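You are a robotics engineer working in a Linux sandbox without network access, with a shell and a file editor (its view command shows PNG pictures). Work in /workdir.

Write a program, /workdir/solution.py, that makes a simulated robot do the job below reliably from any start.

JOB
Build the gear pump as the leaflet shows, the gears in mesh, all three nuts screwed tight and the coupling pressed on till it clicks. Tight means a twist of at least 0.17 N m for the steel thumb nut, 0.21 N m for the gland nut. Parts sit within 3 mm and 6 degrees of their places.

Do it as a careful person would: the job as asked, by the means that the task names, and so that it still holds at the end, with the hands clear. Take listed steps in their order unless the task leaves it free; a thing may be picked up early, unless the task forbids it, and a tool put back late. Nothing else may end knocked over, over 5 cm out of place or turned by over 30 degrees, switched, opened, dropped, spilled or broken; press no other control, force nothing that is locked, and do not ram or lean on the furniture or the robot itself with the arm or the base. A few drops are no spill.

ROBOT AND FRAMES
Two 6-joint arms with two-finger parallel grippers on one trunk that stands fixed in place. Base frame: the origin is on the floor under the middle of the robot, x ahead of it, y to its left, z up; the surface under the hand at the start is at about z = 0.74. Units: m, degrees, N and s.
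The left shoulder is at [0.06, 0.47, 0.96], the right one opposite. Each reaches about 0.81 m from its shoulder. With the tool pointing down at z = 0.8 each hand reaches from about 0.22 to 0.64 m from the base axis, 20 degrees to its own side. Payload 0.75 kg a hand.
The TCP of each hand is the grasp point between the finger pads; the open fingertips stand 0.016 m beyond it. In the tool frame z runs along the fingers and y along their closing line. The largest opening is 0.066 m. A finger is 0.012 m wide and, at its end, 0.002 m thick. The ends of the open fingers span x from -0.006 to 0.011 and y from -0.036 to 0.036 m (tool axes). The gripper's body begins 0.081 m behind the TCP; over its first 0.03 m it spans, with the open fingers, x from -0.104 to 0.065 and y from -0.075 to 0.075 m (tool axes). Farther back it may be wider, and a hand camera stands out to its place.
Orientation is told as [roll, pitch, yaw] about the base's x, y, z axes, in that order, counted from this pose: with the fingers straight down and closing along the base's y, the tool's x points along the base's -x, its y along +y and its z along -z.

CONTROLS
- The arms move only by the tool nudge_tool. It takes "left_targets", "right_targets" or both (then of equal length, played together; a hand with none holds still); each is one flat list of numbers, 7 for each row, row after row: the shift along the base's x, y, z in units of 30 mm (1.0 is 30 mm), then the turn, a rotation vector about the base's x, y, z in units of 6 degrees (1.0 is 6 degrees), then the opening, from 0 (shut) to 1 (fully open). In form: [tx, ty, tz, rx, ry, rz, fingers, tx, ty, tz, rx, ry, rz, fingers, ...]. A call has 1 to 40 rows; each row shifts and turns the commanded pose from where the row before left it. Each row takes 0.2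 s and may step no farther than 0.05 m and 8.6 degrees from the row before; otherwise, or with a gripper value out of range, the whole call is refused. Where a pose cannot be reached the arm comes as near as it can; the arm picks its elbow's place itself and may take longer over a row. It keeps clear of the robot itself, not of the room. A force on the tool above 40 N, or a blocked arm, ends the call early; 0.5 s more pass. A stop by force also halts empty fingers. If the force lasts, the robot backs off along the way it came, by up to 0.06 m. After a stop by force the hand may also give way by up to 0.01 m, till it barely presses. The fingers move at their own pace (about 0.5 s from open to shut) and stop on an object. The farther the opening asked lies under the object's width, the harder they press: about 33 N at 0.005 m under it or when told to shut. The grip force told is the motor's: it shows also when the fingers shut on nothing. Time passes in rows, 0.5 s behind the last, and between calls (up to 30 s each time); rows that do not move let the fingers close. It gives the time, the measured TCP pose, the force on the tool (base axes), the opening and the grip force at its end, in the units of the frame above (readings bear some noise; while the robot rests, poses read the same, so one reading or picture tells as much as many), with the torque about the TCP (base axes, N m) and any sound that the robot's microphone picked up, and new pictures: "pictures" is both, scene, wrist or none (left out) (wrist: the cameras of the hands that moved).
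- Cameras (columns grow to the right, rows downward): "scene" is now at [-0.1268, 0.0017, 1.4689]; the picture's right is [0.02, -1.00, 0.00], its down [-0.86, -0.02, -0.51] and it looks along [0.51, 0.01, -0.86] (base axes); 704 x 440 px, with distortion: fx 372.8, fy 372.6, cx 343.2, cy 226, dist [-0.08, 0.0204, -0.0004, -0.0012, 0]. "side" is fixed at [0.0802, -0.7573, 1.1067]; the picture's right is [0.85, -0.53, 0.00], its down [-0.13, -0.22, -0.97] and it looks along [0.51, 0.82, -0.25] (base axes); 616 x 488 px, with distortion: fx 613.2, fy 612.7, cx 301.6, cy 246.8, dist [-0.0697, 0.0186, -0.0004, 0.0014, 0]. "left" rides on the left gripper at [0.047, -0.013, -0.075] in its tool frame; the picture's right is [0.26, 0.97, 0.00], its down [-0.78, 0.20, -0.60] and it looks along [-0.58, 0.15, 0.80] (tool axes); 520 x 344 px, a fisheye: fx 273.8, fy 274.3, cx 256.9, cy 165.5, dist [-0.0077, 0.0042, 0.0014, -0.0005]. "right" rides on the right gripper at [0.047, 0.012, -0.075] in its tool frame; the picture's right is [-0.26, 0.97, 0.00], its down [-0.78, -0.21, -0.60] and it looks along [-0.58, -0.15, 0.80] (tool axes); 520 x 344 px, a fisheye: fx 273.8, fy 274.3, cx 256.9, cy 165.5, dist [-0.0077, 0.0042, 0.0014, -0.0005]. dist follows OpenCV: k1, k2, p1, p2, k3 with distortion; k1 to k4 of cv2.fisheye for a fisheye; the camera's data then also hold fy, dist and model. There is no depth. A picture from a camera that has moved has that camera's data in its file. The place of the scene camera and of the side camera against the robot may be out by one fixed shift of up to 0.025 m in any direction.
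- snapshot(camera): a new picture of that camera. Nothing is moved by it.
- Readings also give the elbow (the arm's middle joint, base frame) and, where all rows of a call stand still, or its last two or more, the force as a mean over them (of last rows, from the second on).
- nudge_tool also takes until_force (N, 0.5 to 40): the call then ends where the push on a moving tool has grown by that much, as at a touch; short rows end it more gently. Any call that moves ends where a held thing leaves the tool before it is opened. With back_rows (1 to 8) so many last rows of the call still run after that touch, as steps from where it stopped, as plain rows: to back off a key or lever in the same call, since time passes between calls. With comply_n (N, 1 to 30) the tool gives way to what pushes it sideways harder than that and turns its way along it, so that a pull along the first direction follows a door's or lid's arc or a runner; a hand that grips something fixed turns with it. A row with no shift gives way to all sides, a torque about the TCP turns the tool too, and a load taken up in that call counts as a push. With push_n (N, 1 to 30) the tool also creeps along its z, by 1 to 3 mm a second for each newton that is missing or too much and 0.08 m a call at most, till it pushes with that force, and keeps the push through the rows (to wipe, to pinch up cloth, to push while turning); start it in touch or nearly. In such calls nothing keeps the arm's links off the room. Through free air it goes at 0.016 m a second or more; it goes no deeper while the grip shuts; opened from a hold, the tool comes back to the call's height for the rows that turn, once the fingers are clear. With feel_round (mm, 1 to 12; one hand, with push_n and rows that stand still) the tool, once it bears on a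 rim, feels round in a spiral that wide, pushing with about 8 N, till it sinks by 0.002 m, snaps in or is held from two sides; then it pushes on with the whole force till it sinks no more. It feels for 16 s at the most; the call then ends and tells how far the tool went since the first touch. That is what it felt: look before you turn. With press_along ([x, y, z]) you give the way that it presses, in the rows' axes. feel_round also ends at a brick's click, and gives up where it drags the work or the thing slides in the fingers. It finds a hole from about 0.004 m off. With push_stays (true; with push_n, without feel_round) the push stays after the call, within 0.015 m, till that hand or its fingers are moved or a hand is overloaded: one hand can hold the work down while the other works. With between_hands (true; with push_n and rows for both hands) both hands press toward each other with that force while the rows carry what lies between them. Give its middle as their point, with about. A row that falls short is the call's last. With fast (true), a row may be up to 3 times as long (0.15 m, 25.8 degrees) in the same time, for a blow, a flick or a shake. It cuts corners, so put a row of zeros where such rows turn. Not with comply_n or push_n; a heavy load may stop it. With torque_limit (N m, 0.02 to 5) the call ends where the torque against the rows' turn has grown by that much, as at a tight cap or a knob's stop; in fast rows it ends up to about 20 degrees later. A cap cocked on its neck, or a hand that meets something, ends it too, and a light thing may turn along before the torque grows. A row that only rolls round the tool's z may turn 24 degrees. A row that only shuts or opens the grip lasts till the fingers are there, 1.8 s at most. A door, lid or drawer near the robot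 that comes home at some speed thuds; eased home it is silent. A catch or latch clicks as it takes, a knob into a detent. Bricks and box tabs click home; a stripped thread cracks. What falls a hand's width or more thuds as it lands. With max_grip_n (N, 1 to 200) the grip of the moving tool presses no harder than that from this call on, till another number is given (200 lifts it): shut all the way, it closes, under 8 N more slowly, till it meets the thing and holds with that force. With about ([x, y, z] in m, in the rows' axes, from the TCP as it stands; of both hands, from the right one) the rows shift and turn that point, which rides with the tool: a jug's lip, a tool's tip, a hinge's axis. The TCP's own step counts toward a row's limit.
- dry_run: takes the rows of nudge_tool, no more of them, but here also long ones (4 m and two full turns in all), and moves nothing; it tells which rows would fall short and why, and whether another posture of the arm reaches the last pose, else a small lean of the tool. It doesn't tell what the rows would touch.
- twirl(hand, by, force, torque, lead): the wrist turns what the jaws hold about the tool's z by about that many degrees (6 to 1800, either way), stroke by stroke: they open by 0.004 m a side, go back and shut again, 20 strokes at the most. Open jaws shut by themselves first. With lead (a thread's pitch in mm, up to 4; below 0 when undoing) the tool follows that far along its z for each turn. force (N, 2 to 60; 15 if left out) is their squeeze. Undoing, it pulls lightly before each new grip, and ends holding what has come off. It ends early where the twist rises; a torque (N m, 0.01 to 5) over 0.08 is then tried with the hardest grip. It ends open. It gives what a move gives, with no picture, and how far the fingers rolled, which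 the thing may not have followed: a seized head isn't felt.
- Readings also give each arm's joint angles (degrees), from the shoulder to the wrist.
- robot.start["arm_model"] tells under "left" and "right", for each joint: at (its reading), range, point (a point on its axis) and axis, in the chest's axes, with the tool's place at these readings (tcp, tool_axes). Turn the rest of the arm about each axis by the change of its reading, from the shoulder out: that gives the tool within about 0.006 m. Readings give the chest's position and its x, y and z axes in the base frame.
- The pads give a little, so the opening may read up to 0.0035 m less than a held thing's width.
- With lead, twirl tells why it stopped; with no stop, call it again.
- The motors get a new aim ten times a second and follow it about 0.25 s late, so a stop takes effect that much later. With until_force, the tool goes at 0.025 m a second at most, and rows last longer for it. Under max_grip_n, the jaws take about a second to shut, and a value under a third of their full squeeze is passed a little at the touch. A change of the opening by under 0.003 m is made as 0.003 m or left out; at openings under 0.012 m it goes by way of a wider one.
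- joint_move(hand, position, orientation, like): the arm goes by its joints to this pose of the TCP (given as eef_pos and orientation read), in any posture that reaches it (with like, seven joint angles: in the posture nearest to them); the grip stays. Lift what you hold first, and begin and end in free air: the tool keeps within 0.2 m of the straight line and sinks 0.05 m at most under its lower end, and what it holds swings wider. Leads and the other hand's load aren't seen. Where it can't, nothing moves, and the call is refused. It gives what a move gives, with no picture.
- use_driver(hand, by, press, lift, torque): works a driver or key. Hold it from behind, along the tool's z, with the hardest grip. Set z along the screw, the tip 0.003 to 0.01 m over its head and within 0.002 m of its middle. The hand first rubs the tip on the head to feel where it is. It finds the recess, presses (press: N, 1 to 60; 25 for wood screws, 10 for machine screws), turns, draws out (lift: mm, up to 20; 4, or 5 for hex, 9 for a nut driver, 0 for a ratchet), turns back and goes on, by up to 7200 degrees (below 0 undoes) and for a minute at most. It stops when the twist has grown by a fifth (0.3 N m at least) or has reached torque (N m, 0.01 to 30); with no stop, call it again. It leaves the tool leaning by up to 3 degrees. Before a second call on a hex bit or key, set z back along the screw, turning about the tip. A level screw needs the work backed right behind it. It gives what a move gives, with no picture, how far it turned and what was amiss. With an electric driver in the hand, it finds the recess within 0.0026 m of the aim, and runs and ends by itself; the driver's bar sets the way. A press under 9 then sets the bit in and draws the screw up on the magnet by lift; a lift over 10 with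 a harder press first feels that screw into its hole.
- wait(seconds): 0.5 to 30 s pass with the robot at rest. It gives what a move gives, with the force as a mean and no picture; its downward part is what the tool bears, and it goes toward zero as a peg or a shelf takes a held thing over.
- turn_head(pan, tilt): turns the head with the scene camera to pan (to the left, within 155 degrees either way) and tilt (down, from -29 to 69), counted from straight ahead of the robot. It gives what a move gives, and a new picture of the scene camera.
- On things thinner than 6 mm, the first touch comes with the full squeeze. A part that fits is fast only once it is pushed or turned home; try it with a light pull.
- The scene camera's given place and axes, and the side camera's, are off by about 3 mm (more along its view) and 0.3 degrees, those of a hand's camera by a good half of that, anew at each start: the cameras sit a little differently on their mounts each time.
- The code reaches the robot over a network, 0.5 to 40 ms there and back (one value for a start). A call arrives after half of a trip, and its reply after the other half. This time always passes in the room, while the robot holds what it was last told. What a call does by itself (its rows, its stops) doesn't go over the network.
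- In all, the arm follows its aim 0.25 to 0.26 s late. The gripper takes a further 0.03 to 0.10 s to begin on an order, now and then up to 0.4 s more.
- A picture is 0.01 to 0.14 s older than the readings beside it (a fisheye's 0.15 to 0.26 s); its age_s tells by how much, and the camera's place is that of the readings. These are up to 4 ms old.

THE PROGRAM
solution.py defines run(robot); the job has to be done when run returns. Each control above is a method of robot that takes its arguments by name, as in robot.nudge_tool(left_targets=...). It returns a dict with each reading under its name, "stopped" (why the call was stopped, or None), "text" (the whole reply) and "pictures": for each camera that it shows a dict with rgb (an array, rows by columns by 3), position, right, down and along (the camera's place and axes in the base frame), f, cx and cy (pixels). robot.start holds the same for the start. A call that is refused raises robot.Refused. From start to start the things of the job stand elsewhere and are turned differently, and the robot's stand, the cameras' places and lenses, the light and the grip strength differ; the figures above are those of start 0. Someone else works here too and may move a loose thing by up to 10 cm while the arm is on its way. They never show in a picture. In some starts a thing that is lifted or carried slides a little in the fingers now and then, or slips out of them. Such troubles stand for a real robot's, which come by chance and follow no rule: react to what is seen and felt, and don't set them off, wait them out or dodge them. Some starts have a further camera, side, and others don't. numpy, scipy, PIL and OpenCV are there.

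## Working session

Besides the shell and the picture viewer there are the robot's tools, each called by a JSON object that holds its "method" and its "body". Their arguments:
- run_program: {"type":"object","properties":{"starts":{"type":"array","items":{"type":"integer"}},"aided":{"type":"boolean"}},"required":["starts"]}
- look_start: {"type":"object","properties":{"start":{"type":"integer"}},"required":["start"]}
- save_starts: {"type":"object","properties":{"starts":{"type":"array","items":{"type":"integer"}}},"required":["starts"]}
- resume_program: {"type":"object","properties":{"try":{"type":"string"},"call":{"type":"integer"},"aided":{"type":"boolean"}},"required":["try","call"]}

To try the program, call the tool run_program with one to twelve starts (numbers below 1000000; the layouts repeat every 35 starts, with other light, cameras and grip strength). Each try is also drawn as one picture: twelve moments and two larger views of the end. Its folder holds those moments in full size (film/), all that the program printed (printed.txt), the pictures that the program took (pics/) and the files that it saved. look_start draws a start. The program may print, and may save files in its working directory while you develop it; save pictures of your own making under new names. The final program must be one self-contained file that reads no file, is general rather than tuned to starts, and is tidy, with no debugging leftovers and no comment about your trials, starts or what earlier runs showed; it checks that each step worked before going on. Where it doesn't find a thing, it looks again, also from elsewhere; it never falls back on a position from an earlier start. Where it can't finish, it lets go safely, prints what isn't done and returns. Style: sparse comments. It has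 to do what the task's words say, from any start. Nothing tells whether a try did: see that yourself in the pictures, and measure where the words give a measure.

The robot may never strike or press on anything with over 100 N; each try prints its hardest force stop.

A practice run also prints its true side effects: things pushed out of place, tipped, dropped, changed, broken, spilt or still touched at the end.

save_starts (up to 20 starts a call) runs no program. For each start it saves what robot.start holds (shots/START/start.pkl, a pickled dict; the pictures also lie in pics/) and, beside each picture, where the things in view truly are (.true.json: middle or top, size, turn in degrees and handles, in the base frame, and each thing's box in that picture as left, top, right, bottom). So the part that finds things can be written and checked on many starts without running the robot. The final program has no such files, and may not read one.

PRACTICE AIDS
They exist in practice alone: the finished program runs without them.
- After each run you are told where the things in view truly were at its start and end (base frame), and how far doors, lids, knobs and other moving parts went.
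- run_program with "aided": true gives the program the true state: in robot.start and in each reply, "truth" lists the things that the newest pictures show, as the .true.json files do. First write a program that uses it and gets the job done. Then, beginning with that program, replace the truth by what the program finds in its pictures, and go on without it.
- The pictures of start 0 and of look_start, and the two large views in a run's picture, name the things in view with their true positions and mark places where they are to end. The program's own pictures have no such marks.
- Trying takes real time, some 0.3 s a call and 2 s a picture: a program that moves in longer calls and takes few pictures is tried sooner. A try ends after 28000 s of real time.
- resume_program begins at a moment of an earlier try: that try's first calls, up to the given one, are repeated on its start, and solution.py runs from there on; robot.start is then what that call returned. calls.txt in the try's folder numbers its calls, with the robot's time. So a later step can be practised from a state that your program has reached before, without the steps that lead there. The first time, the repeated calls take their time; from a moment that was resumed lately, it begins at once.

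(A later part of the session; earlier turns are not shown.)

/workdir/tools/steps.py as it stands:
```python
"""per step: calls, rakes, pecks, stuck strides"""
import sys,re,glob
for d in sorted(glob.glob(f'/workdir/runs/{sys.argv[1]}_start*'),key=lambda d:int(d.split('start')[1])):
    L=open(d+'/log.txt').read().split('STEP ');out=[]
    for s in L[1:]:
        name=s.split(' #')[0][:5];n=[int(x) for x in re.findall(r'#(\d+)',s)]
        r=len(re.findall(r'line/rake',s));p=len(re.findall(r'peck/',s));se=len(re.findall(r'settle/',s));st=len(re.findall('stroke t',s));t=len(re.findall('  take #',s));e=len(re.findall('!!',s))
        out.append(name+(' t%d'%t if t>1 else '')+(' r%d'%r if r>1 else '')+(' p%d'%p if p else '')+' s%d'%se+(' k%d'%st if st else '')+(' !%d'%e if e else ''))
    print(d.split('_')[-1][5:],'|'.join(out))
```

```bash
cd /workdir; python3 tools/steps.py 053; awk '/STEP drive/,/STEP idler/' runs/053_start119/log.txt | cut -c1-150 | head -90
```

```text
110 bush s0|bush s4|dowel s1|dowel s2|gear  t4 p3 s7 !1|drive s3|idler s3|cover t3 p2 s9|thumb s2 k57|thumb s2 k40|seal s8|gland t2 s4 k33|coupl s3 !1
111 bush s0|bush s0|dowel s3|dowel r2 s6|gear  t3 p2 s13|drive s4|idler s2|cover t3 p5 s7|thumb s1 k42|thumb s1 k42|seal s10|gland t2 s4 k31|coupl s4 !1
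112 bush t2 s0 !1|bush s0|dowel r4 s2|dowel s3|gear  t2 s8|drive s3|idler s3|cover t3 p5 s19|thumb s1 k57|thumb s1 k51|seal s7|gland t2 s4 k40|coupl s4 !1
113 bush s0|bush s0|dowel r2 s2|dowel s1|gear  t2 p2 s19|drive s4|idler r2 s7|cover t3 p3 s13|thumb s2 k43|thumb s2 k46|seal t2 s9 !1|gland s5 k36|coupl s1 !1
114 bush s0|bush s0|dowel s1|dowel s4|gear  t3 p6 s6|drive s2|idler s2|cover t3 p2 s12|thumb r2 s6 k49|thumb s1 k41|seal s6|gland t2 s4 k37|coupl s2 !1
115 bush s0|bush s0|dowel r6 s11|dowel s6|gear  t2 p2 s7|drive s5|idler s2|cover t3 p16 s9|thumb s1 k57|thumb s1 k46|seal s7|gland s7 k30|coupl s1 !1
116 bush s0|bush s0|dowel s2|dowel s2|gear  t2 p3 s6|drive s4|idler s2|cover t3 p2 s9|thumb s2 k55|thumb s1 k43|seal s7|gland s5 k36|coupl s2 !1
117 bush s0|bush s0|dowel s5|dowel s1|gear  t2 s8|drive s4|idler s3|cover t3 p2 s15|thumb s1 k51|thumb s1 k48|seal s11|gland s5 k37|coupl s1 !1
118 bush s0|bush s0|dowel r2 s2|dowel s2|gear  t2 s7|drive s4|idler s3|cover t3 p2 s8|thumb s1 k47|thumb s1 k48|seal s8|gland t2 s5 k37|coupl s4 !1
119 bush s0|bush s0|dowel s2|dowel s1|gear  t2 p2 s6|drive r25 s9 !4|idler s3|cover t4 p5 s12 !1|thumb s1 k54|thumb s1 k40|seal s7|gland t2 s4 k33|coupl s1 !1
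120 bush s0|bush s0|dowel s5|dowel s3|gear  t4 p2 s9 !1|drive s4|idler s3|cover t3 p2 s8|thumb s1 k62|thumb s1 k45|seal s5|gland t2 s5 k37|coupl s5 !1
121 bush s0|bush s0|dowel r6 s5|dowel s2|gear  t2 s8|drive s3|idler s3|cover t3 p3 s9|thumb s2 k57|thumb s2 k47|seal s7|gland t2 s4 k36|coupl s4 !1
STEP drive gear #254 t372
  take #254 drive gear left heading 60 lean 38 put -20 [574.2 356.7   9.7]
    fit #259 spot drive gear [ 1.1 -0.5 -0.1 -0.   0.   0.6] 0.53 64 pic 88 ok 
    fit #262 spot drive gear [ 0.2  0.5 -0.7 -0.1 -0.1  0.2] 0.57 105 pic 89 ok 
    fit #264 spot drive gear [ 0.2  0.8  0.2 -0.1  0.   0.4] 0.66 143 pic 90 ok 
  shut #265 [-0.8 -1.3 -1.4] w 7.0 33.5
    fit #268 held drive gear [-0.2 -0.1 -0.2  0.5 -0.4 -0.3] 0.12 19 pic 91 near 0.12 far 0.23 lean 37.9 
  insert #268 drive gear
      #272 line/hover     [-3.5 -1.4 27.4] [-0.   3.9 -0.3] F [ 1. -1.  3.]
    fit #273 jig [-0.1 -0.3 -0.3 -0.1  0.3  0.2] 0.57 158 pic 92 ok
    fit #273 held drive gear [-0.   0.   0.1  0.1  0.2 -0.1] 0.16 25 pic 93 near 0.16 far 0.27 lean 37.9 
      #274 line/insert    [-2.9 -1.2 19. ] [ 0.   3.8 -0.4] F [ 1. -1.  3.]
      #275 line/hover     [-0.7 -1.6 18.5] [-0.2  3.1 -0.1] F [ 1. -2.  8.]
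    fit #276 jig [ 0.1 -0.1  0.   0.   0.3  0.2] 0.59 176 pic 94 ok
    fit #276 held drive gear [ -0.4  -0.  -10.8  -8.2   8.   -0.5] 0.29 50 pic 95 near 0.13 far 0.29 lean 37.9 
      #277 line/rake      [ 2.9 -2.1 17.6] [-0.8  2.2 -0.2] F [-1.  1. 10.]
      #278 rake/insert    [ 5.2 -1.7 16.6] [-1.   1.6  0. ] F [ 1. -2. 12.]
      #279 line/rise      [ 5.3 -1.6 17. ] [-1.1  1.6  0.1] F [-3.  2. -2.]
      #280 line/insert    [-3.1  0.5 18.2] [-0.1  3.8  0. ] F [ 3. -2. -6.]
      #281 line/hover     [-0.9 -0.8 17.6] [-0.   3.  -0.5] F [-0. -1.  8.]
    fit #282 jig [-0.5  0.4 -0.3 -0.3 -0.  -0.1] 0.60 183 pic 96 ok
    fit #282 held drive gear [-0.1 -0.1 -0.2 -1.7  1.4 -0.5] 0.12 20 pic 97 near 0.12 far 0.24 lean 37.9 
      #283 line/rake      [ 0.9 -1.5 17.6] [-0.3  2.7 -0.5] F [-8.  8. 10.]
      #284 rake/insert    [ 3.4 -1.6 16.7] [-0.4  2.1 -0.4] F [ 2. -2. 13.]
      #285 line/rise      [ 3.3 -1.5 17. ] [-0.3  2.  -0.7] F [ 4. -5. -2.]
      #286 line/insert    [-3.7 -0.  19.8] [-0.4  3.8 -0. ] F [ 7. -6. -6.]
      #287 line/hover     [-2.8 -0.8 17.7] [-0.1  3.4 -0.4] F [-8.  7.  9.]
    fit #288 jig [-0.8  0.1 -0.1 -0.3  0.1 -0.1] 0.60 191 pic 98 ok
    fit #288 held drive gear [-0.1 -0.1 -0.1 -1.1  0.6  0.4] 0.11 18 pic 99 near 0.11 far 0.22 lean 37.9 
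      #289 line/rake      [ 1.5 -1.5 16.8] [-0.1  2.3 -0.7] F [ 6. -6. 12.]
      #290 rake/insert    [ 3.9 -1.4 16.1] [-0.3  1.8 -0.7] F [-3.  4. 14.]
      #291 line/rise      [ 3.7 -1.5 17.1] [-0.2  1.9 -0.8] F [ 1. -2. -0.]
      #292 line/insert    [-3.2  0.2 18.8] [0.1 3.9 0.2] F [ 4. -2. -8.]
      #293 line/hover     [-1.2 -1.2 17.4] [-0.1  3.2 -0.2] F [ 2. -2.  9.]
    fit #294 jig [-0.3  0.   0.  -0.2  0.1 -0.1] 0.60 189 pic 100 ok
    fit #294 held drive gear [-0.   0.  -0.  -1.2  0.6  0.3] 0.13 20 pic 101 near 0.13 far 0.22 lean 37.9 
      #295 line/rake      [ 0.8 -1.7 17.1] [-0.1  2.6 -0.5] F [-8.  7. 12.]
      #296 rake/insert    [ 5.7 -2.3 15.1] [-0.1  1.7 -0.9] F [-3.  4. 16.]
      #297 line/rise      [ 6.4 -2.4 15.2] [-0.1  1.6 -0.9] F [ 4. -4.  2.]
      #298 line/insert    [-2.5  0.7 17. ] [-0.3  4.  -0.2] F [ 14. -13.  -5.]
      #299 line/hover     [-0.7 -0.1 16.2] [-0.2  3.2 -0.6] F [ 5. -5. 10.]
    fit #300 jig [-0.4  0.1  0.1 -0.1  0.  -0.2] 0.58 187 pic 102 ok
    fit #300 held drive gear [ 0.   0.   0.  -0.2 -0.2  0. ] 0.13 20 pic 103 near 0.13 far 0.23 lean 37.9 
      #301 line/rake      [ 1.2 -0.9 15.5] [-0.2  2.5 -1. ] F [ 1. -1. 13.]
      #302 rake/insert    [ 4.3 -0.9 14.4] [-0.2  1.8 -1. ] F [ 0. -0. 16.]
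      #303 line/rise      [ 4.3 -0.9 14.7] [ 0.3  1.6 -1.3] F [ 5. -6.  4.]
      #304 line/insert    [-2.6  0.4 16.4] [0.2 3.8 0.1] F [ 4. -4. -6.]
      #305 line/hover     [-1.7 -0.4 15.6] [ 0.4  3.3 -0.1] F [ 3. -1. 11.]
    fit #306 jig [-0.2 -0.  -0.  -0.1 -0.  -0.2] 0.59 192 pic 104 ok
    fit #306 held drive gear [-0.1 -0.  -0.1  1.2 -0.7 -0.4] 0.10 15 pic 105 near 0.10 far 0.24 lean 37.9 
      #307 line/rake      [-0.3 -0.9 15.3] [ 0.3  3.  -0.5] F [ 1. -1. 13.]
      #308 rake/insert    [ 5.6 -1.6 13.5] [ 0.   2.  -0.6] F [-1.  2. 14.]
      #309 line/rise      [ 5.7 -1.6 13.8] [ 0.2  1.7 -1. ] F [ 11. -10.   4.]
!! #309 drive gear: the drive gear doesn't go on
  insert #309 drive gear
      #313 line/hover     [-0.5 -0.9 29.1] [0.  4.1 0. ] F [ 1. -1.  2.]
    fit #314 jig [ 0.7  0.  -0.1 -0.2 -0.7 -0.1] 0.59 150 pic 106 ok
    fit #314 held drive gear [-0.2 -0.  -0.2  1.2 -0.5 -0.7] 0.17 26 pic 107 near 0.17 far 0.22 lean 37.9 
      #315 line/insert    [-0.3 -0.6 26.7] [-0.1  3.4  0.1] F [ 14. -12.  -1.]
      #316 line/hover     [-0.1 -0.3 15. ] [-0.1  3.1  0.2] F [ 5. -4.  7.]
    fit #317 jig [-0.1  0.  -0.  -0.1  0.  -0. ] 0.61 195 pic 108 ok
    fit #317 held drive gear [-0.1 -0.  -0.1  2.2 -1.1 -0.8] 0.13 20 pic 109 near 0.13 far 0.23 lean 37.9 
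      #318 line/rake      [ 0.7 -1.  14.5] [ 0.2  2.8 -0.6] F [-7.  7. 10.]
      #319 rake/insert    [ 2.6 -1.1 14. ] [ 0.1  2.3 -0.5] F [ 2. -3. 14.]
      #320 line/rise      [ 2.3 -0.9 14.5] [ 0.3  2.1 -1. ] F [ 13. -11.   2.]
      #321 line/insert    [-4.5  0.  16.2] [-0.2  4.1  0.1] F [ 5. -5. -7.]
      #322 line/hover     [-3.7 -0.4 15.1] [ 0.2  3.6 -0.1] F [-2.  1. 10.]
    fit #323 jig [-0.3  0.1 -0.1 -0.1  0.  -0.1] 0.58 197 pic 110 ok
    fit #323 held drive gear [-0.6 -0.2 -0.6 -3.2  3.7 -1.3] 0.17 28 pic 111 near 0.17 far 0.22 lean 37.9 
      #324 line/rake      [-0.6 -1.  14.7] [ 0.1  2.9 -0.4] F [-2.  1. 11.]
      #325 rake/insert    [ 3.2 -1.4 13.4] [ 0.   2.1 -0.7] F [-6.  6. 13.]
      #326 line/rise      [ 4.1 -1.4 13.5] [ 0.2  2.1 -0.7] F [10. -9.  2.]
      #327 line/insert    [-4.9  1.4 15.6] [ 0.1  4.3 -0. ] F [ 9. -9. -5.]
      #328 line/hover     [-3.   0.4 15.2] [ 0.2  3.6 -0.3] F [-5.  5. 10.]
    fit #329 jig [ 0.1 -0.2  0.1 -0.1 -0.1 -0.1] 0.56 190 pic 112 ok
    fit #329 held drive gear [-0.5 -0.2 -0.5  0.4  0.5 -0.9] 0.17 27 pic 113 near 0.17 far 0.27 lean 37.9 
      #330 line/rake      [-0.7 -0.1 14.5] [ 0.2  3.2 -0.4] F [ 2. -2. 12.]
      #331 rake/insert    [ 4.  -0.3 13.1] [-0.2  2.2 -0.6] F [ 5. -3. 14.]
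      #332 line/rise      [ 4.1 -0.2 13.4] [-0.   2.2 -0.9] F [-4.  4.  0.]
      #333 line/insert    [-4.2  1.1 15.2] [-0.   4.3  0.3] F [ 6. -6. -7.]
      #334 line/hover     [-3.4  0.2 14.3] [0.3 3.9 0.1] F [-5.  5.  9.]
    fit #335 jig [-0.1  0.   0.1 -0.1  0.  -0.1] 0.60 206 pic 114 ok
    fit #335 held drive gear [-0.2  0.  -0.1 -0.8  0.9 -0.2] 0.17 27 pic 115 near 0.17 far 0.30 lean 37.9 
      #336 line/rake      [-0.1 -1.4 13.8] [ 0.2  2.9 -0.4] F [ 1. -1. 12.]
      #337 rake/insert    [ 3.8 -1.4 12.6] [-0.2  2.3 -0.6] F [-7.  5. 14.]
      #338 line/rise      [ 3.8 -1.3 13. ] [-0.1  2.2 -0.8] F [ 11. -11.   2.]
      #339 line/insert    [-4.7  0.6 14.6] [-0.2  4.  -0.1] F [ 12. -12.  -5.]
      #340 line/hover     [-3.3 -0.  14.4] [-0.3  3.6 -0.3] F [-5.  4.  6.]
    fit #341 jig [ 0.   0.2  0.2 -0.   0.   0.1] 0.58 199 pic 116 ok
    fit #341 held drive gear [-0.2  0.1 -0.   0.3  0.8 -0.9] 0.17 27 pic 117 near 0.17 far 0.23 lean 37.9 
```

```bash
cd /workdir; cat tools/crop.py; python3 tools/crop.py 053_start119:90,91,95,117; for s in 115 121; do awk '/STEP dowel/{n++} n==1' runs/053_start$s/log.txt | cut -c1-130 | head -75; done
```

```text
"""crop.py RUN:n,n,n RUN:n ... [-c cols] [-w half] [-s scale] -> pics/m.png : fits redrawn, cropped around the fitted thing"""
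import sys;sys.path.insert(0,'/workdir/tools')
from dev import *
import dev
args=sys.argv[1:];opt={'-c':4,'-w':60,'-s':3,'-r':0}
for k in opt:
    if k in args:i=args.index(k);opt[k]=float(args[i+1]);del args[i:i+2]
ims=[]
for a in args:
    run,ns=a.split(':');V={m['n']:m for m in views(run)}
    for n in map(int,ns.split(',')):
        m=V[n];v=m['view']();things=[(getattr(dev,s),p) for s,p in m['things']];scr=[(getattr(dev,s),p) for s,p in m['screens']]
        c=v.pixels(apply(m['found']@things[0][1],things[0][0].cloud).mean(0)[None])[0].astype(int);w=int(opt['-w'])
        x0,y0=np.clip(c[0]-w,0,max(0,v.rgb.shape[1]-2*w)),np.clip(c[1]-w,0,max(0,v.rgb.shape[0]-2*w))
        for items in ([[]] if opt['-r'] else [])+[[(m['found'],things,scr)]]:
            ims.append(draw(v,items,opt['-s'],(x0,y0,x0+2*w,y0+2*w),text='%s %d %.2f'%(run[-3:],n,m['support'])))
sheet(ims,int(opt['-c']))
STEP dowel pin #105 t160
  take #105 dowel pin left heading 33 lean 48 put -57 [580.2 185.7   0.1]
    fit #110 spot dowel pin [ 0.  -1.1 -0.2  0.  -0.   0. ] 0.47 15 pic 37 ok 
    fit #113 spot dowel pin [-0.2 -0.   0.3 -0.  -0.  -0. ] 0.52 25 pic 38 ok 
    fit #115 spot dowel pin [ 0.3  0.1  1.2 -0.  -0.  -0. ] 0.75 40 pic 39 ok 
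  shut #116 [-0.2 -1.   0.2] w 6.7 33.4
    fit #119 held dowel pin [-0.1  0.1  0.3  0.2 -0.1 -0. ] 0.83 31 pic 40 near 0.83 far 0.84 lean 47.7 
  insert #119 dowel pin
      #123 line/hover     [-2.4 -1.6 30.1] [ 0.   3.8 -0.1] F [ 2. -2.  4.]
    fit #124 jig [ 0.2 -0.2 -0.4 -0.5  0.1 -0.2] 0.83 118 pic 41 ok
    fit #124 held dowel pin [-0.2 -0.1 -0.3 -0.8  1.9  0. ] 0.62 24 pic 42 near 0.50 far 0.62 lean 49.7 
      #125 line/insert    [-5.3 -2.2 17.2] [-0.1  4.3  0. ] F [ 18. -12.  -6.]
      #126 line/hover     [-7.3 -3.   8.6] [-0.3  4.5 -0.1] F [-2.  2.  2.]
    fit #127 jig [-0.7 -0.3  0.3  0.2  0.7  0.1] 0.72 235 pic 43 ok
    fit #127 held dowel pin [ 0.  -0.   0.1 -0.1 -0.2 -0. ] 0.54 21 pic 44 near 0.54 far 0.62 lean 49.6 
      #128 line/rake      [-6.2 -2.1  2. ] [-0.2  4.2 -0. ] F [-12.   8.   3.]
      #129 rake/insert    [-3.2  1.1 -0. ] [-0.1  3.8  0. ] F [-12.  10.   5.]
      #130 slide/rake     [-2.8  1.3 -0.1] [-0.1  3.7  0.1] F [-11.   8.   6.]
      #131 slide/rake     [-0.9  1.9  0.1] [-0.   3.5  0.2] F [-13.   8.   4.]
      #132 ease/rake      [-0.7  1.9 -0. ] [0.  3.5 0.2] F [-1.  1.  5.]
      #133 ease/rake      [-0.4  2.2  0.1] [0.2 3.6 0.2] F [-14.  11.   4.]
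      #134 slide/rake     [0.1 2.7 0.1] [0.2 3.5 0.3] F [-14.  10.   6.]
      #135 ease/rake      [0.8 2.6 0.1] [0.2 3.2 0.2] F [ 3. -2.  5.]
      #136 ease/rake      [0.8 2.5 0.2] [0.1 3.3 0.3] F [-13.  10.   4.]
      #137 slide/rake     [2.2 2.8 0.1] [0.1 3.4 0.5] F [-14.  10.   4.]
      #138 ease/rake      [2.3 2.7 0.1] [0.1 3.3 0.4] F [-8.  6.  6.]
      #139 ease/rake      [2.3 2.7 0.1] [0.1 3.3 0.4] F [-8.  6.  4.]
      #140 slide/rake     [2.8 2.7 0.2] [0.1 3.3 0.4] F [-8.  5.  4.]
      #141 ease/rake      [3.6 2.7 0.1] [0.2 3.  0.5] F [ 3. -2.  4.]
      #142 ease/rake      [3.6 2.6 0.2] [0.2 3.2 0.5] F [-13.  10.   4.]
      #143 line/rise      [ 4.7  2.6 10.4] [0.4 3.  0.3] F [ 18. -13.  -5.]
      #144 line/insert    [-7.1 -0.2 17.1] [-0.1  4.  -0. ] F [11. -9. -7.]
      #145 line/hover     [-6.8  0.4 10.2] [0.1 4.1 0. ] F [-12.   9.   4.]
    fit #146 jig [-0.3 -0.1  0.2  0.1  0.6  0. ] 0.79 210 pic 45 ok
    fit #146 held dowel pin [-0.1 -0.1 -0.  -0.3  0.  -0. ] 0.70 28 pic 46 near 0.70 far 0.73 lean 49.8 
      #147 line/rake      [-6.4  0.1  3.6] [ 0.1  4.3 -0.1] F [-13.   9.   4.]
      #148 rake/insert    [-3.5  1.9  0.2] [ 0.4  3.8 -0.1] F [-7.  4.  4.]
      #149 slide/rake     [-1.6  2.1  0.1] [ 0.4  3.5 -0. ] F [-9.  5.  6.]
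      #150 slide/rake     [-1.1  2.   0.1] [0.3 3.4 0.1] F [-13.   9.   6.]
      #151 ease/rake      [-0.9  2.2 -0. ] [0.3 3.3 0.2] F [-9.  7.  6.]
      #152 ease/rake      [-0.1  2.2  0.2] [0.1 3.6 0.4] F [-14.   9.   4.]
      #153 slide/rake     [1.  2.3 0.3] [0.1 3.5 0.5] F [-14.  11.   5.]
      #154 ease/rake      [1.1 2.2 0.3] [0.2 3.5 0.5] F [-13.  10.   5.]
      #155 ease/rake      [1.2 2.2 0.3] [0.2 3.5 0.5] F [-7.  5.  4.]
      #156 slide/rake     [1.2 2.1 0.3] [0.2 3.5 0.5] F [-7.  5.  4.]
      #157 ease/rake      [2.4 0.7 0.1] [0.2 3.3 0.4] F [ 2. -0.  4.]
      #158 ease/rake      [2.4 0.7 0.1] [0.2 3.4 0.5] F [-13.   8.   5.]
      #159 slide/rake     [2.7 0.5 0.2] [0.2 3.5 0.4] F [-14.  10.   4.]
      #160 ease/rake      [3.5 0.5 0.2] [0.2 3.2 0.4] F [ 4. -2.  4.]
      #161 ease/rake      [3.3 0.3 0.1] [0.2 3.4 0.5] F [-13.  10.   4.]
      #162 line/rise      [ 1.5 -1.3  4.3] [-0.2  4.   0.3] F [ 7. -4. -6.]
      #163 line/insert    [-5.1  2.3 18.8] [0.1 3.8 0.2] F [ 16. -12.  -6.]
      #164 line/hover     [-6.7  1.8  9.1] [ 0.1  4.1 -0.1] F [1. 0. 3.]
    fit #165 jig [-0.2  0.  -0.2  0.1  0.5 -0. ] 0.80 203 pic 47 ok
    fit #165 held dowel pin [-0.  -0.   0.  -0.3 -0.3 -0. ] 0.65 26 pic 48 near 0.65 far 0.70 lean 49.7 
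      #166 line/rake      [-6.1  1.5  3.8] [ 0.   4.2 -0.2] F [-15.  10.   4.]
      #167 rake/insert    [-4.   2.2  0.3] [-0.  4. -0.] F [-13.   9.   6.]
      #168 slide/rake     [-1.   3.3  0.4] [0.1 3.5 0.1] F [-8.  6.  4.]
      #169 ease/rake      [-0.6  3.3  0.3] [0.1 3.4 0.1] F [-12.   9.   3.]
      #170 ease/rake      [-0.3  3.2  0.7] [0.2 3.3 0.1] F [ 2. -2.  2.]
      #171 slide/rake     [-0.3  3.1  0.3] [0.1 3.3 0.1] F [-3.  2.  4.]
      #172 ease/rake      [0.5 2.5 0.3] [0.1 3.1 0.3] F [-5.  4.  5.]
      #173 ease/rake      [0.5 2.5 0.3] [0.1 3.2 0.3] F [-6.  5.  6.]
      #174 slide/rake     [0.5 2.4 0.4] [0.1 3.3 0.4] F [-12.   8.   4.]
      #175 ease/rake      [0.9 2.2 0.4] [0.2 3.2 0.2] F [-11.   8.   6.]
      #176 ease/rake      [1.1 2.  0.4] [0.2 3.3 0.4] F [-5.  4.  5.]
      #177 slide/rake     [1.4 1.9 0.4] [0.3 3.2 0.3] F [-6.  4.  4.]
      #178 ease/rake      [2.  2.  0.2] [0.2 3.  0.6] F [ 8. -5.  6.]
      #179 ease/rake      [2.  1.6 0.4] [0.2 3.2 0.5] F [-13.   9.   6.]
      #180 line/rise      [ 3.5  2.4 11.3] [0.4 2.6 0.8] F [ 17. -12.  -6.]
      #181 line/insert    [-6.7 -1.  17.4] [ 0.1  3.9 -0.1] F [ 17. -12.  -6.]
      #182 line/hover     [-6.2 -0.7 10.9] [ 0.   3.9 -0.3] F [-13.   8.   4.]
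    fit #183 jig [ 0.1 -0.4  0.3  0.1  0.5 -0.1] 0.79 200 pic 49 ok
    fit #183 held dowel pin [-0.2 -0.   0.3  0.7 -1.5 -0. ] 0.70 26 pic 50 near 0.60 far 0.70 lean 48.1 
      #184 line/rake      [-6.9  0.9  3.4] [-0.1  4.  -0.1] F [-15.  10.   3.]
STEP dowel pin #110 t165
  take #110 dowel pin left heading 33 lean 48 put -58 [590.8 216.2  -0.2]
    fit #115 spot dowel pin [ 0.5  0.4  0.3 -0.   0.   0. ] 0.38 13 pic 37 NO 
    fit #118 spot dowel pin [ 0.1 -0.3  0.6 -0.  -0.  -0. ] 0.47 23 pic 38 ok 
    fit #120 spot dowel pin [-0.1  0.1  0.4 -0.  -0.  -0. ] 0.72 37 pic 39 ok 
  shut #121 [ 0.1  0.1 -0.4] w 6.8 29.9
    fit #124 held dowel pin [-0.2  0.1 -0.   0.1  0.4 -0. ] 0.65 21 pic 40 near 0.65 far 0.65 lean 48.1 
  insert #124 dowel pin
      #128 line/hover     [-2.6 -1.3 28.6] [-0.   3.9 -0.1] F [ 1. -1.  3.]
    fit #129 jig [ 0.6 -0.8 -1.1 -0.2 -0.1 -0.3] 0.77 108 pic 41 ok
    fit #129 held dowel pin [-0.1 -0.  -0.2 -0.1  0.3  0. ] 0.57 19 pic 42 near 0.57 far 0.62 lean 48.4 
      #130 line/insert    [-5.7 -1.2 18.2] [-0.2  4.   0.1] F [ 9. -7. -1.]
      #131 line/hover     [-6.2 -0.8  9.3] [ 0.   4.  -0.2] F [-2.  2.  2.]
    fit #132 jig [ 0.3 -0.4 -0.1 -0.2  0.3 -0.6] 0.74 216 pic 43 ok
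    fit #132 held dowel pin [-0.3 -0.  -0.3 -0.1  0.5  0. ] 0.60 20 pic 44 near 0.60 far 0.56 lean 48.8 
      #133 line/rake      [-5.  -0.6  5.2] [0.  3.8 0.1] F [-8.  6.  3.]
      #134 rake/insert    [-4.2  0.5 -0.5] [-0.2  3.8 -0.1] F [-11.   7.   5.]
      #135 slide/rake     [-1.8  1.4 -0.3] [-0.1  3.4  0. ] F [-12.   8.   4.]
      #136 slide/rake     [-1.6  1.7 -0.3] [-0.   3.5  0.1] F [-12.   9.   5.]
      #137 slide/rake     [ 0.2  2.6 -0.4] [0.1 3.3 0.2] F [-12.   9.   5.]
      #138 ease/rake      [ 0.4  2.6 -0.5] [0.2 3.3 0.3] F [-2.  2.  6.]
      #139 ease/rake      [ 1.1  3.  -0.3] [0.  3.4 0.5] F [-13.   9.   5.]
      #140 slide/rake     [ 1.2  2.9 -0.3] [0.1 3.4 0.6] F [-10.   7.   4.]
      #141 ease/rake      [ 1.9  2.9 -0.4] [0.1 3.1 0.6] F [ 4. -1.  5.]
      #142 ease/rake      [ 1.6  2.8 -0.3] [0.1 3.3 0.6] F [-10.   8.   5.]
      #143 slide/rake     [ 2.6  2.7 -0. ] [0.2 3.3 0.6] F [-13.   9.   4.]
      #144 ease/rake      [ 3.3  2.5 -0.2] [0.2 3.  0.6] F [ 4. -2.  5.]
      #145 ease/rake      [ 3.2  2.4 -0.2] [0.3 3.2 0.6] F [-11.   8.   4.]
      #146 line/rise      [4.2 2.2 7.8] [0.5 2.8 0.4] F [ 14. -11.  -7.]
      #147 line/insert    [-6.7 -0.2 16.9] [-0.1  3.9  0. ] F [ 16. -12.  -6.]
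      #148 line/hover     [-6.1 -0.2  8.5] [ 0.1  3.8 -0.1] F [-11.   7.   4.]
    fit #149 jig [-0.5 -0.3 -0.  -0.   0.7 -0.2] 0.76 188 pic 45 ok
    fit #149 held dowel pin [-0.1  0.1  0.1  0.1  0.1  0. ] 0.67 23 pic 46 near 0.67 far 0.69 lean 48.8 
      #150 line/rake      [-5.2 -0.5  2.8] [-0.1  4.  -0.2] F [-12.   8.   2.]
      #151 rake/insert    [-3.2  1.7 -0.1] [0.2 3.5 0.2] F [-10.   7.   4.]
      #152 slide/rake     [-2.6  1.8 -0.1] [0.2 3.4 0.2] F [-10.   8.   5.]
      #153 slide/rake     [-0.7  2.4  0.1] [0.3 3.2 0.4] F [-7.  6.  5.]
      #154 ease/rake      [-0.8  2.2  0.1] [0.2 3.2 0.4] F [-8.  6.  6.]
      #155 ease/rake      [ 0.   2.4 -0. ] [0.2 3.4 0.5] F [-8.  5.  4.]
      #156 slide/rake     [ 0.5  2.3 -0.1] [0.3 3.2 0.3] F [-6.  5.  4.]
      #157 ease/rake      [ 0.8  2.2 -0.1] [0.1 3.1 0.5] F [ 7. -3.  4.]
      #158 ease/rake      [ 0.8  1.8 -0.2] [0.1 3.1 0.3] F [-10.   7.   4.]
      #159 slide/rake     [ 0.8  1.8 -0.1] [0.1 3.2 0.2] F [-12.   9.   5.]
      #160 ease/rake      [ 1.3  1.8 -0.3] [0.1 3.  0.6] F [ 8. -5.  7.]
      #161 ease/rake      [ 1.2  1.  -0.2] [0.1 3.2 0.5] F [-9.  6.  4.]
      #162 slide/rake     [ 3.8  0.9 -0.2] [0.  3.  0.5] F [-13.   9.   5.]
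      #163 ease/rake      [ 4.4  0.7 -0.3] [0.1 2.8 0.5] F [ 5. -3.  6.]
      #164 ease/rake      [ 4.6  0.8 -0.3] [0.1 2.7 0.6] F [-3.  2.  4.]
      #165 line/rise      [5.  0.7 7.4] [0.1 2.4 0.6] F [ 18. -12.  -7.]
      #166 line/insert    [-6.   0.4 16.4] [-0.1  3.8  0. ] F [ 14. -12.  -6.]
      #167 line/hover     [-5.8  0.3 11.4] [ 0.1  3.5 -0.3] F [-7.  5.  3.]
    fit #168 jig [ 0.1 -0.2 -0.1 -0.   0.6 -0.3] 0.74 163 pic 47 ok
    fit #168 held dowel pin [-0.1  0.1  0.1  0.1  0.   0. ] 0.68 23 pic 48 near 0.68 far 0.68 lean 48.8 
      #169 line/rake      [-5.8  0.4  3.4] [ 0.1  3.9 -0.3] F [-12.   9.   3.]
      #170 rake/insert    [-3.1  2.  -0.1] [0.1 3.6 0.1] F [-11.   7.   5.]
      #171 slide/rake     [-2.1  2.3 -0.3] [0.1 3.4 0. ] F [-13.   8.   5.]
      #172 slide/rake     [-0.1  3.2 -0. ] [0.1 3.2 0.2] F [-11.   8.   5.]
      #173 ease/rake      [ 0.1  3.3 -0.1] [0.2 3.1 0.2] F [ 2. -1.  4.]
      #174 ease/rake      [ 0.3  3.4 -0. ] [0.2 3.2 0.3] F [-13.   9.   4.]
      #175 slide/rake     [0.3 3.3 0. ] [0.1 3.3 0.3] F [-11.   8.   5.]
      #176 ease/rake      [ 1.   3.4 -0.1] [0.3 3.1 0.6] F [-1.  0.  5.]
      #177 ease/rake      [ 0.8  2.9 -0.1] [0.2 3.2 0.3] F [-11.   8.   6.]
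      #178 slide/rake     [1.7 3.  0. ] [0.2 3.2 0.3] F [-12.  10.   4.]
      #179 ease/rake      [ 2.3  3.1 -0.1] [0.1 3.1 0.5] F [-10.   7.   6.]
      #180 ease/rake      [ 2.4  3.  -0.1] [0.2 3.4 0.4] F [-6.  4.  6.]
      #181 slide/rake     [3.5 3.  0.1] [0.3 3.2 0.3] F [-13.   9.   5.]
      #182 ease/rake      [ 4.  3. -0.] [0.4 3.  0.4] F [ 4. -2.  4.]
      #183 ease/rake      [ 4.1  3.  -0. ] [0.3 3.  0.5] F [-2.  2.  5.]
      #184 line/rise      [4.9 2.9 6.9] [0.3 2.7 0.3] F [12. -8. -8.]
      #185 line/insert    [-5.4 -0.6 17.4] [ 0.   4.  -0.1] F [ 15. -11.  -6.]
      #186 line/hover     [-5.7 -1.8  9. ] [ 0.   4.  -0.4] F [-2.  2.  4.]
    fit #187 jig [-0.1 -0.1  0.2 -0.1  0.3 -0.2] 0.78 210 pic 49 ok
    fit #187 held dowel pin [-0.1  0.1  0.1  0.1  0.1  0. ] 0.62 21 pic 50 near 0.62 far 0.67 lean 48.9 
      #188 line/rake      [-5.5 -0.9  2.8] [-0.   3.9 -0. ] F [-8.  6.  4.]
      #189 rake/insert    [-2.3  0.3 -0.3] [ 0.   3.7 -0. ] F [-8.  5.  4.]
```

View /workdir/pics/m.png

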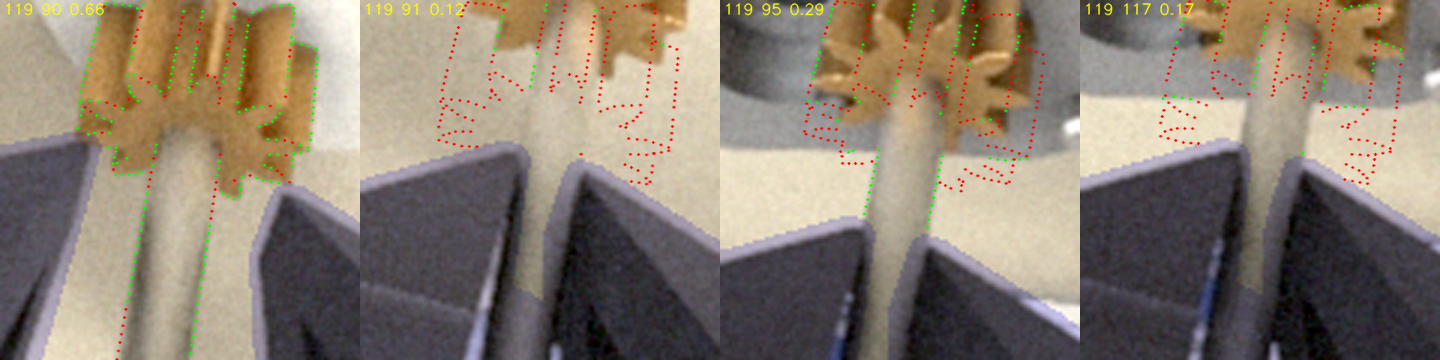

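```bash
cd /workdir; ls; wc -l src/*; diff -r src src_053 && echo same; cat mk.sh
```

```text
__pycache__
blob.py
exp1.py
exp10.py
exp11.py
exp12.py
exp13.py
exp14.py
exp15.py
exp16.py
exp17.py
exp18.py
exp19.py
exp2.py
exp20.py
exp21.py
exp22.py
exp23.py
exp24.py
exp25.py
exp26.py
exp27.py
exp28.py
exp29.py
exp3.py
exp4.py
exp5.py
exp6.py
exp7.py
exp8.py
exp9.py
lib1.py
lib2.py
lib3.py
mk.sh
pics
probe1.py
runs
shots
solution.py
src
src_043
src_045
src_047
src_048
src_049
src_053
src_old
start0
tools
  115 src/a_geom.py
  236 src/b_vision.py
  108 src/c_models.py
   77 src/c_survey.py
  121 src/d_chain.py
  202 src/e_arm.py
   76 src/f_plan.py
  212 src/g_bench.py
  473 src/h_handling.py
  385 src/i_parts.py
   84 src/j_job.py
 2089 total
same
#!/bin/sh
# dev build; "./mk.sh final" leaves the hooks out
if [ "$1" = final ]; then cat src/[a-y]_*.py > solution.py; else cat src/[a-y]_*.py tools/hooks.py "$@" > solution.py; fi
python3 -m py_compile solution.py
```

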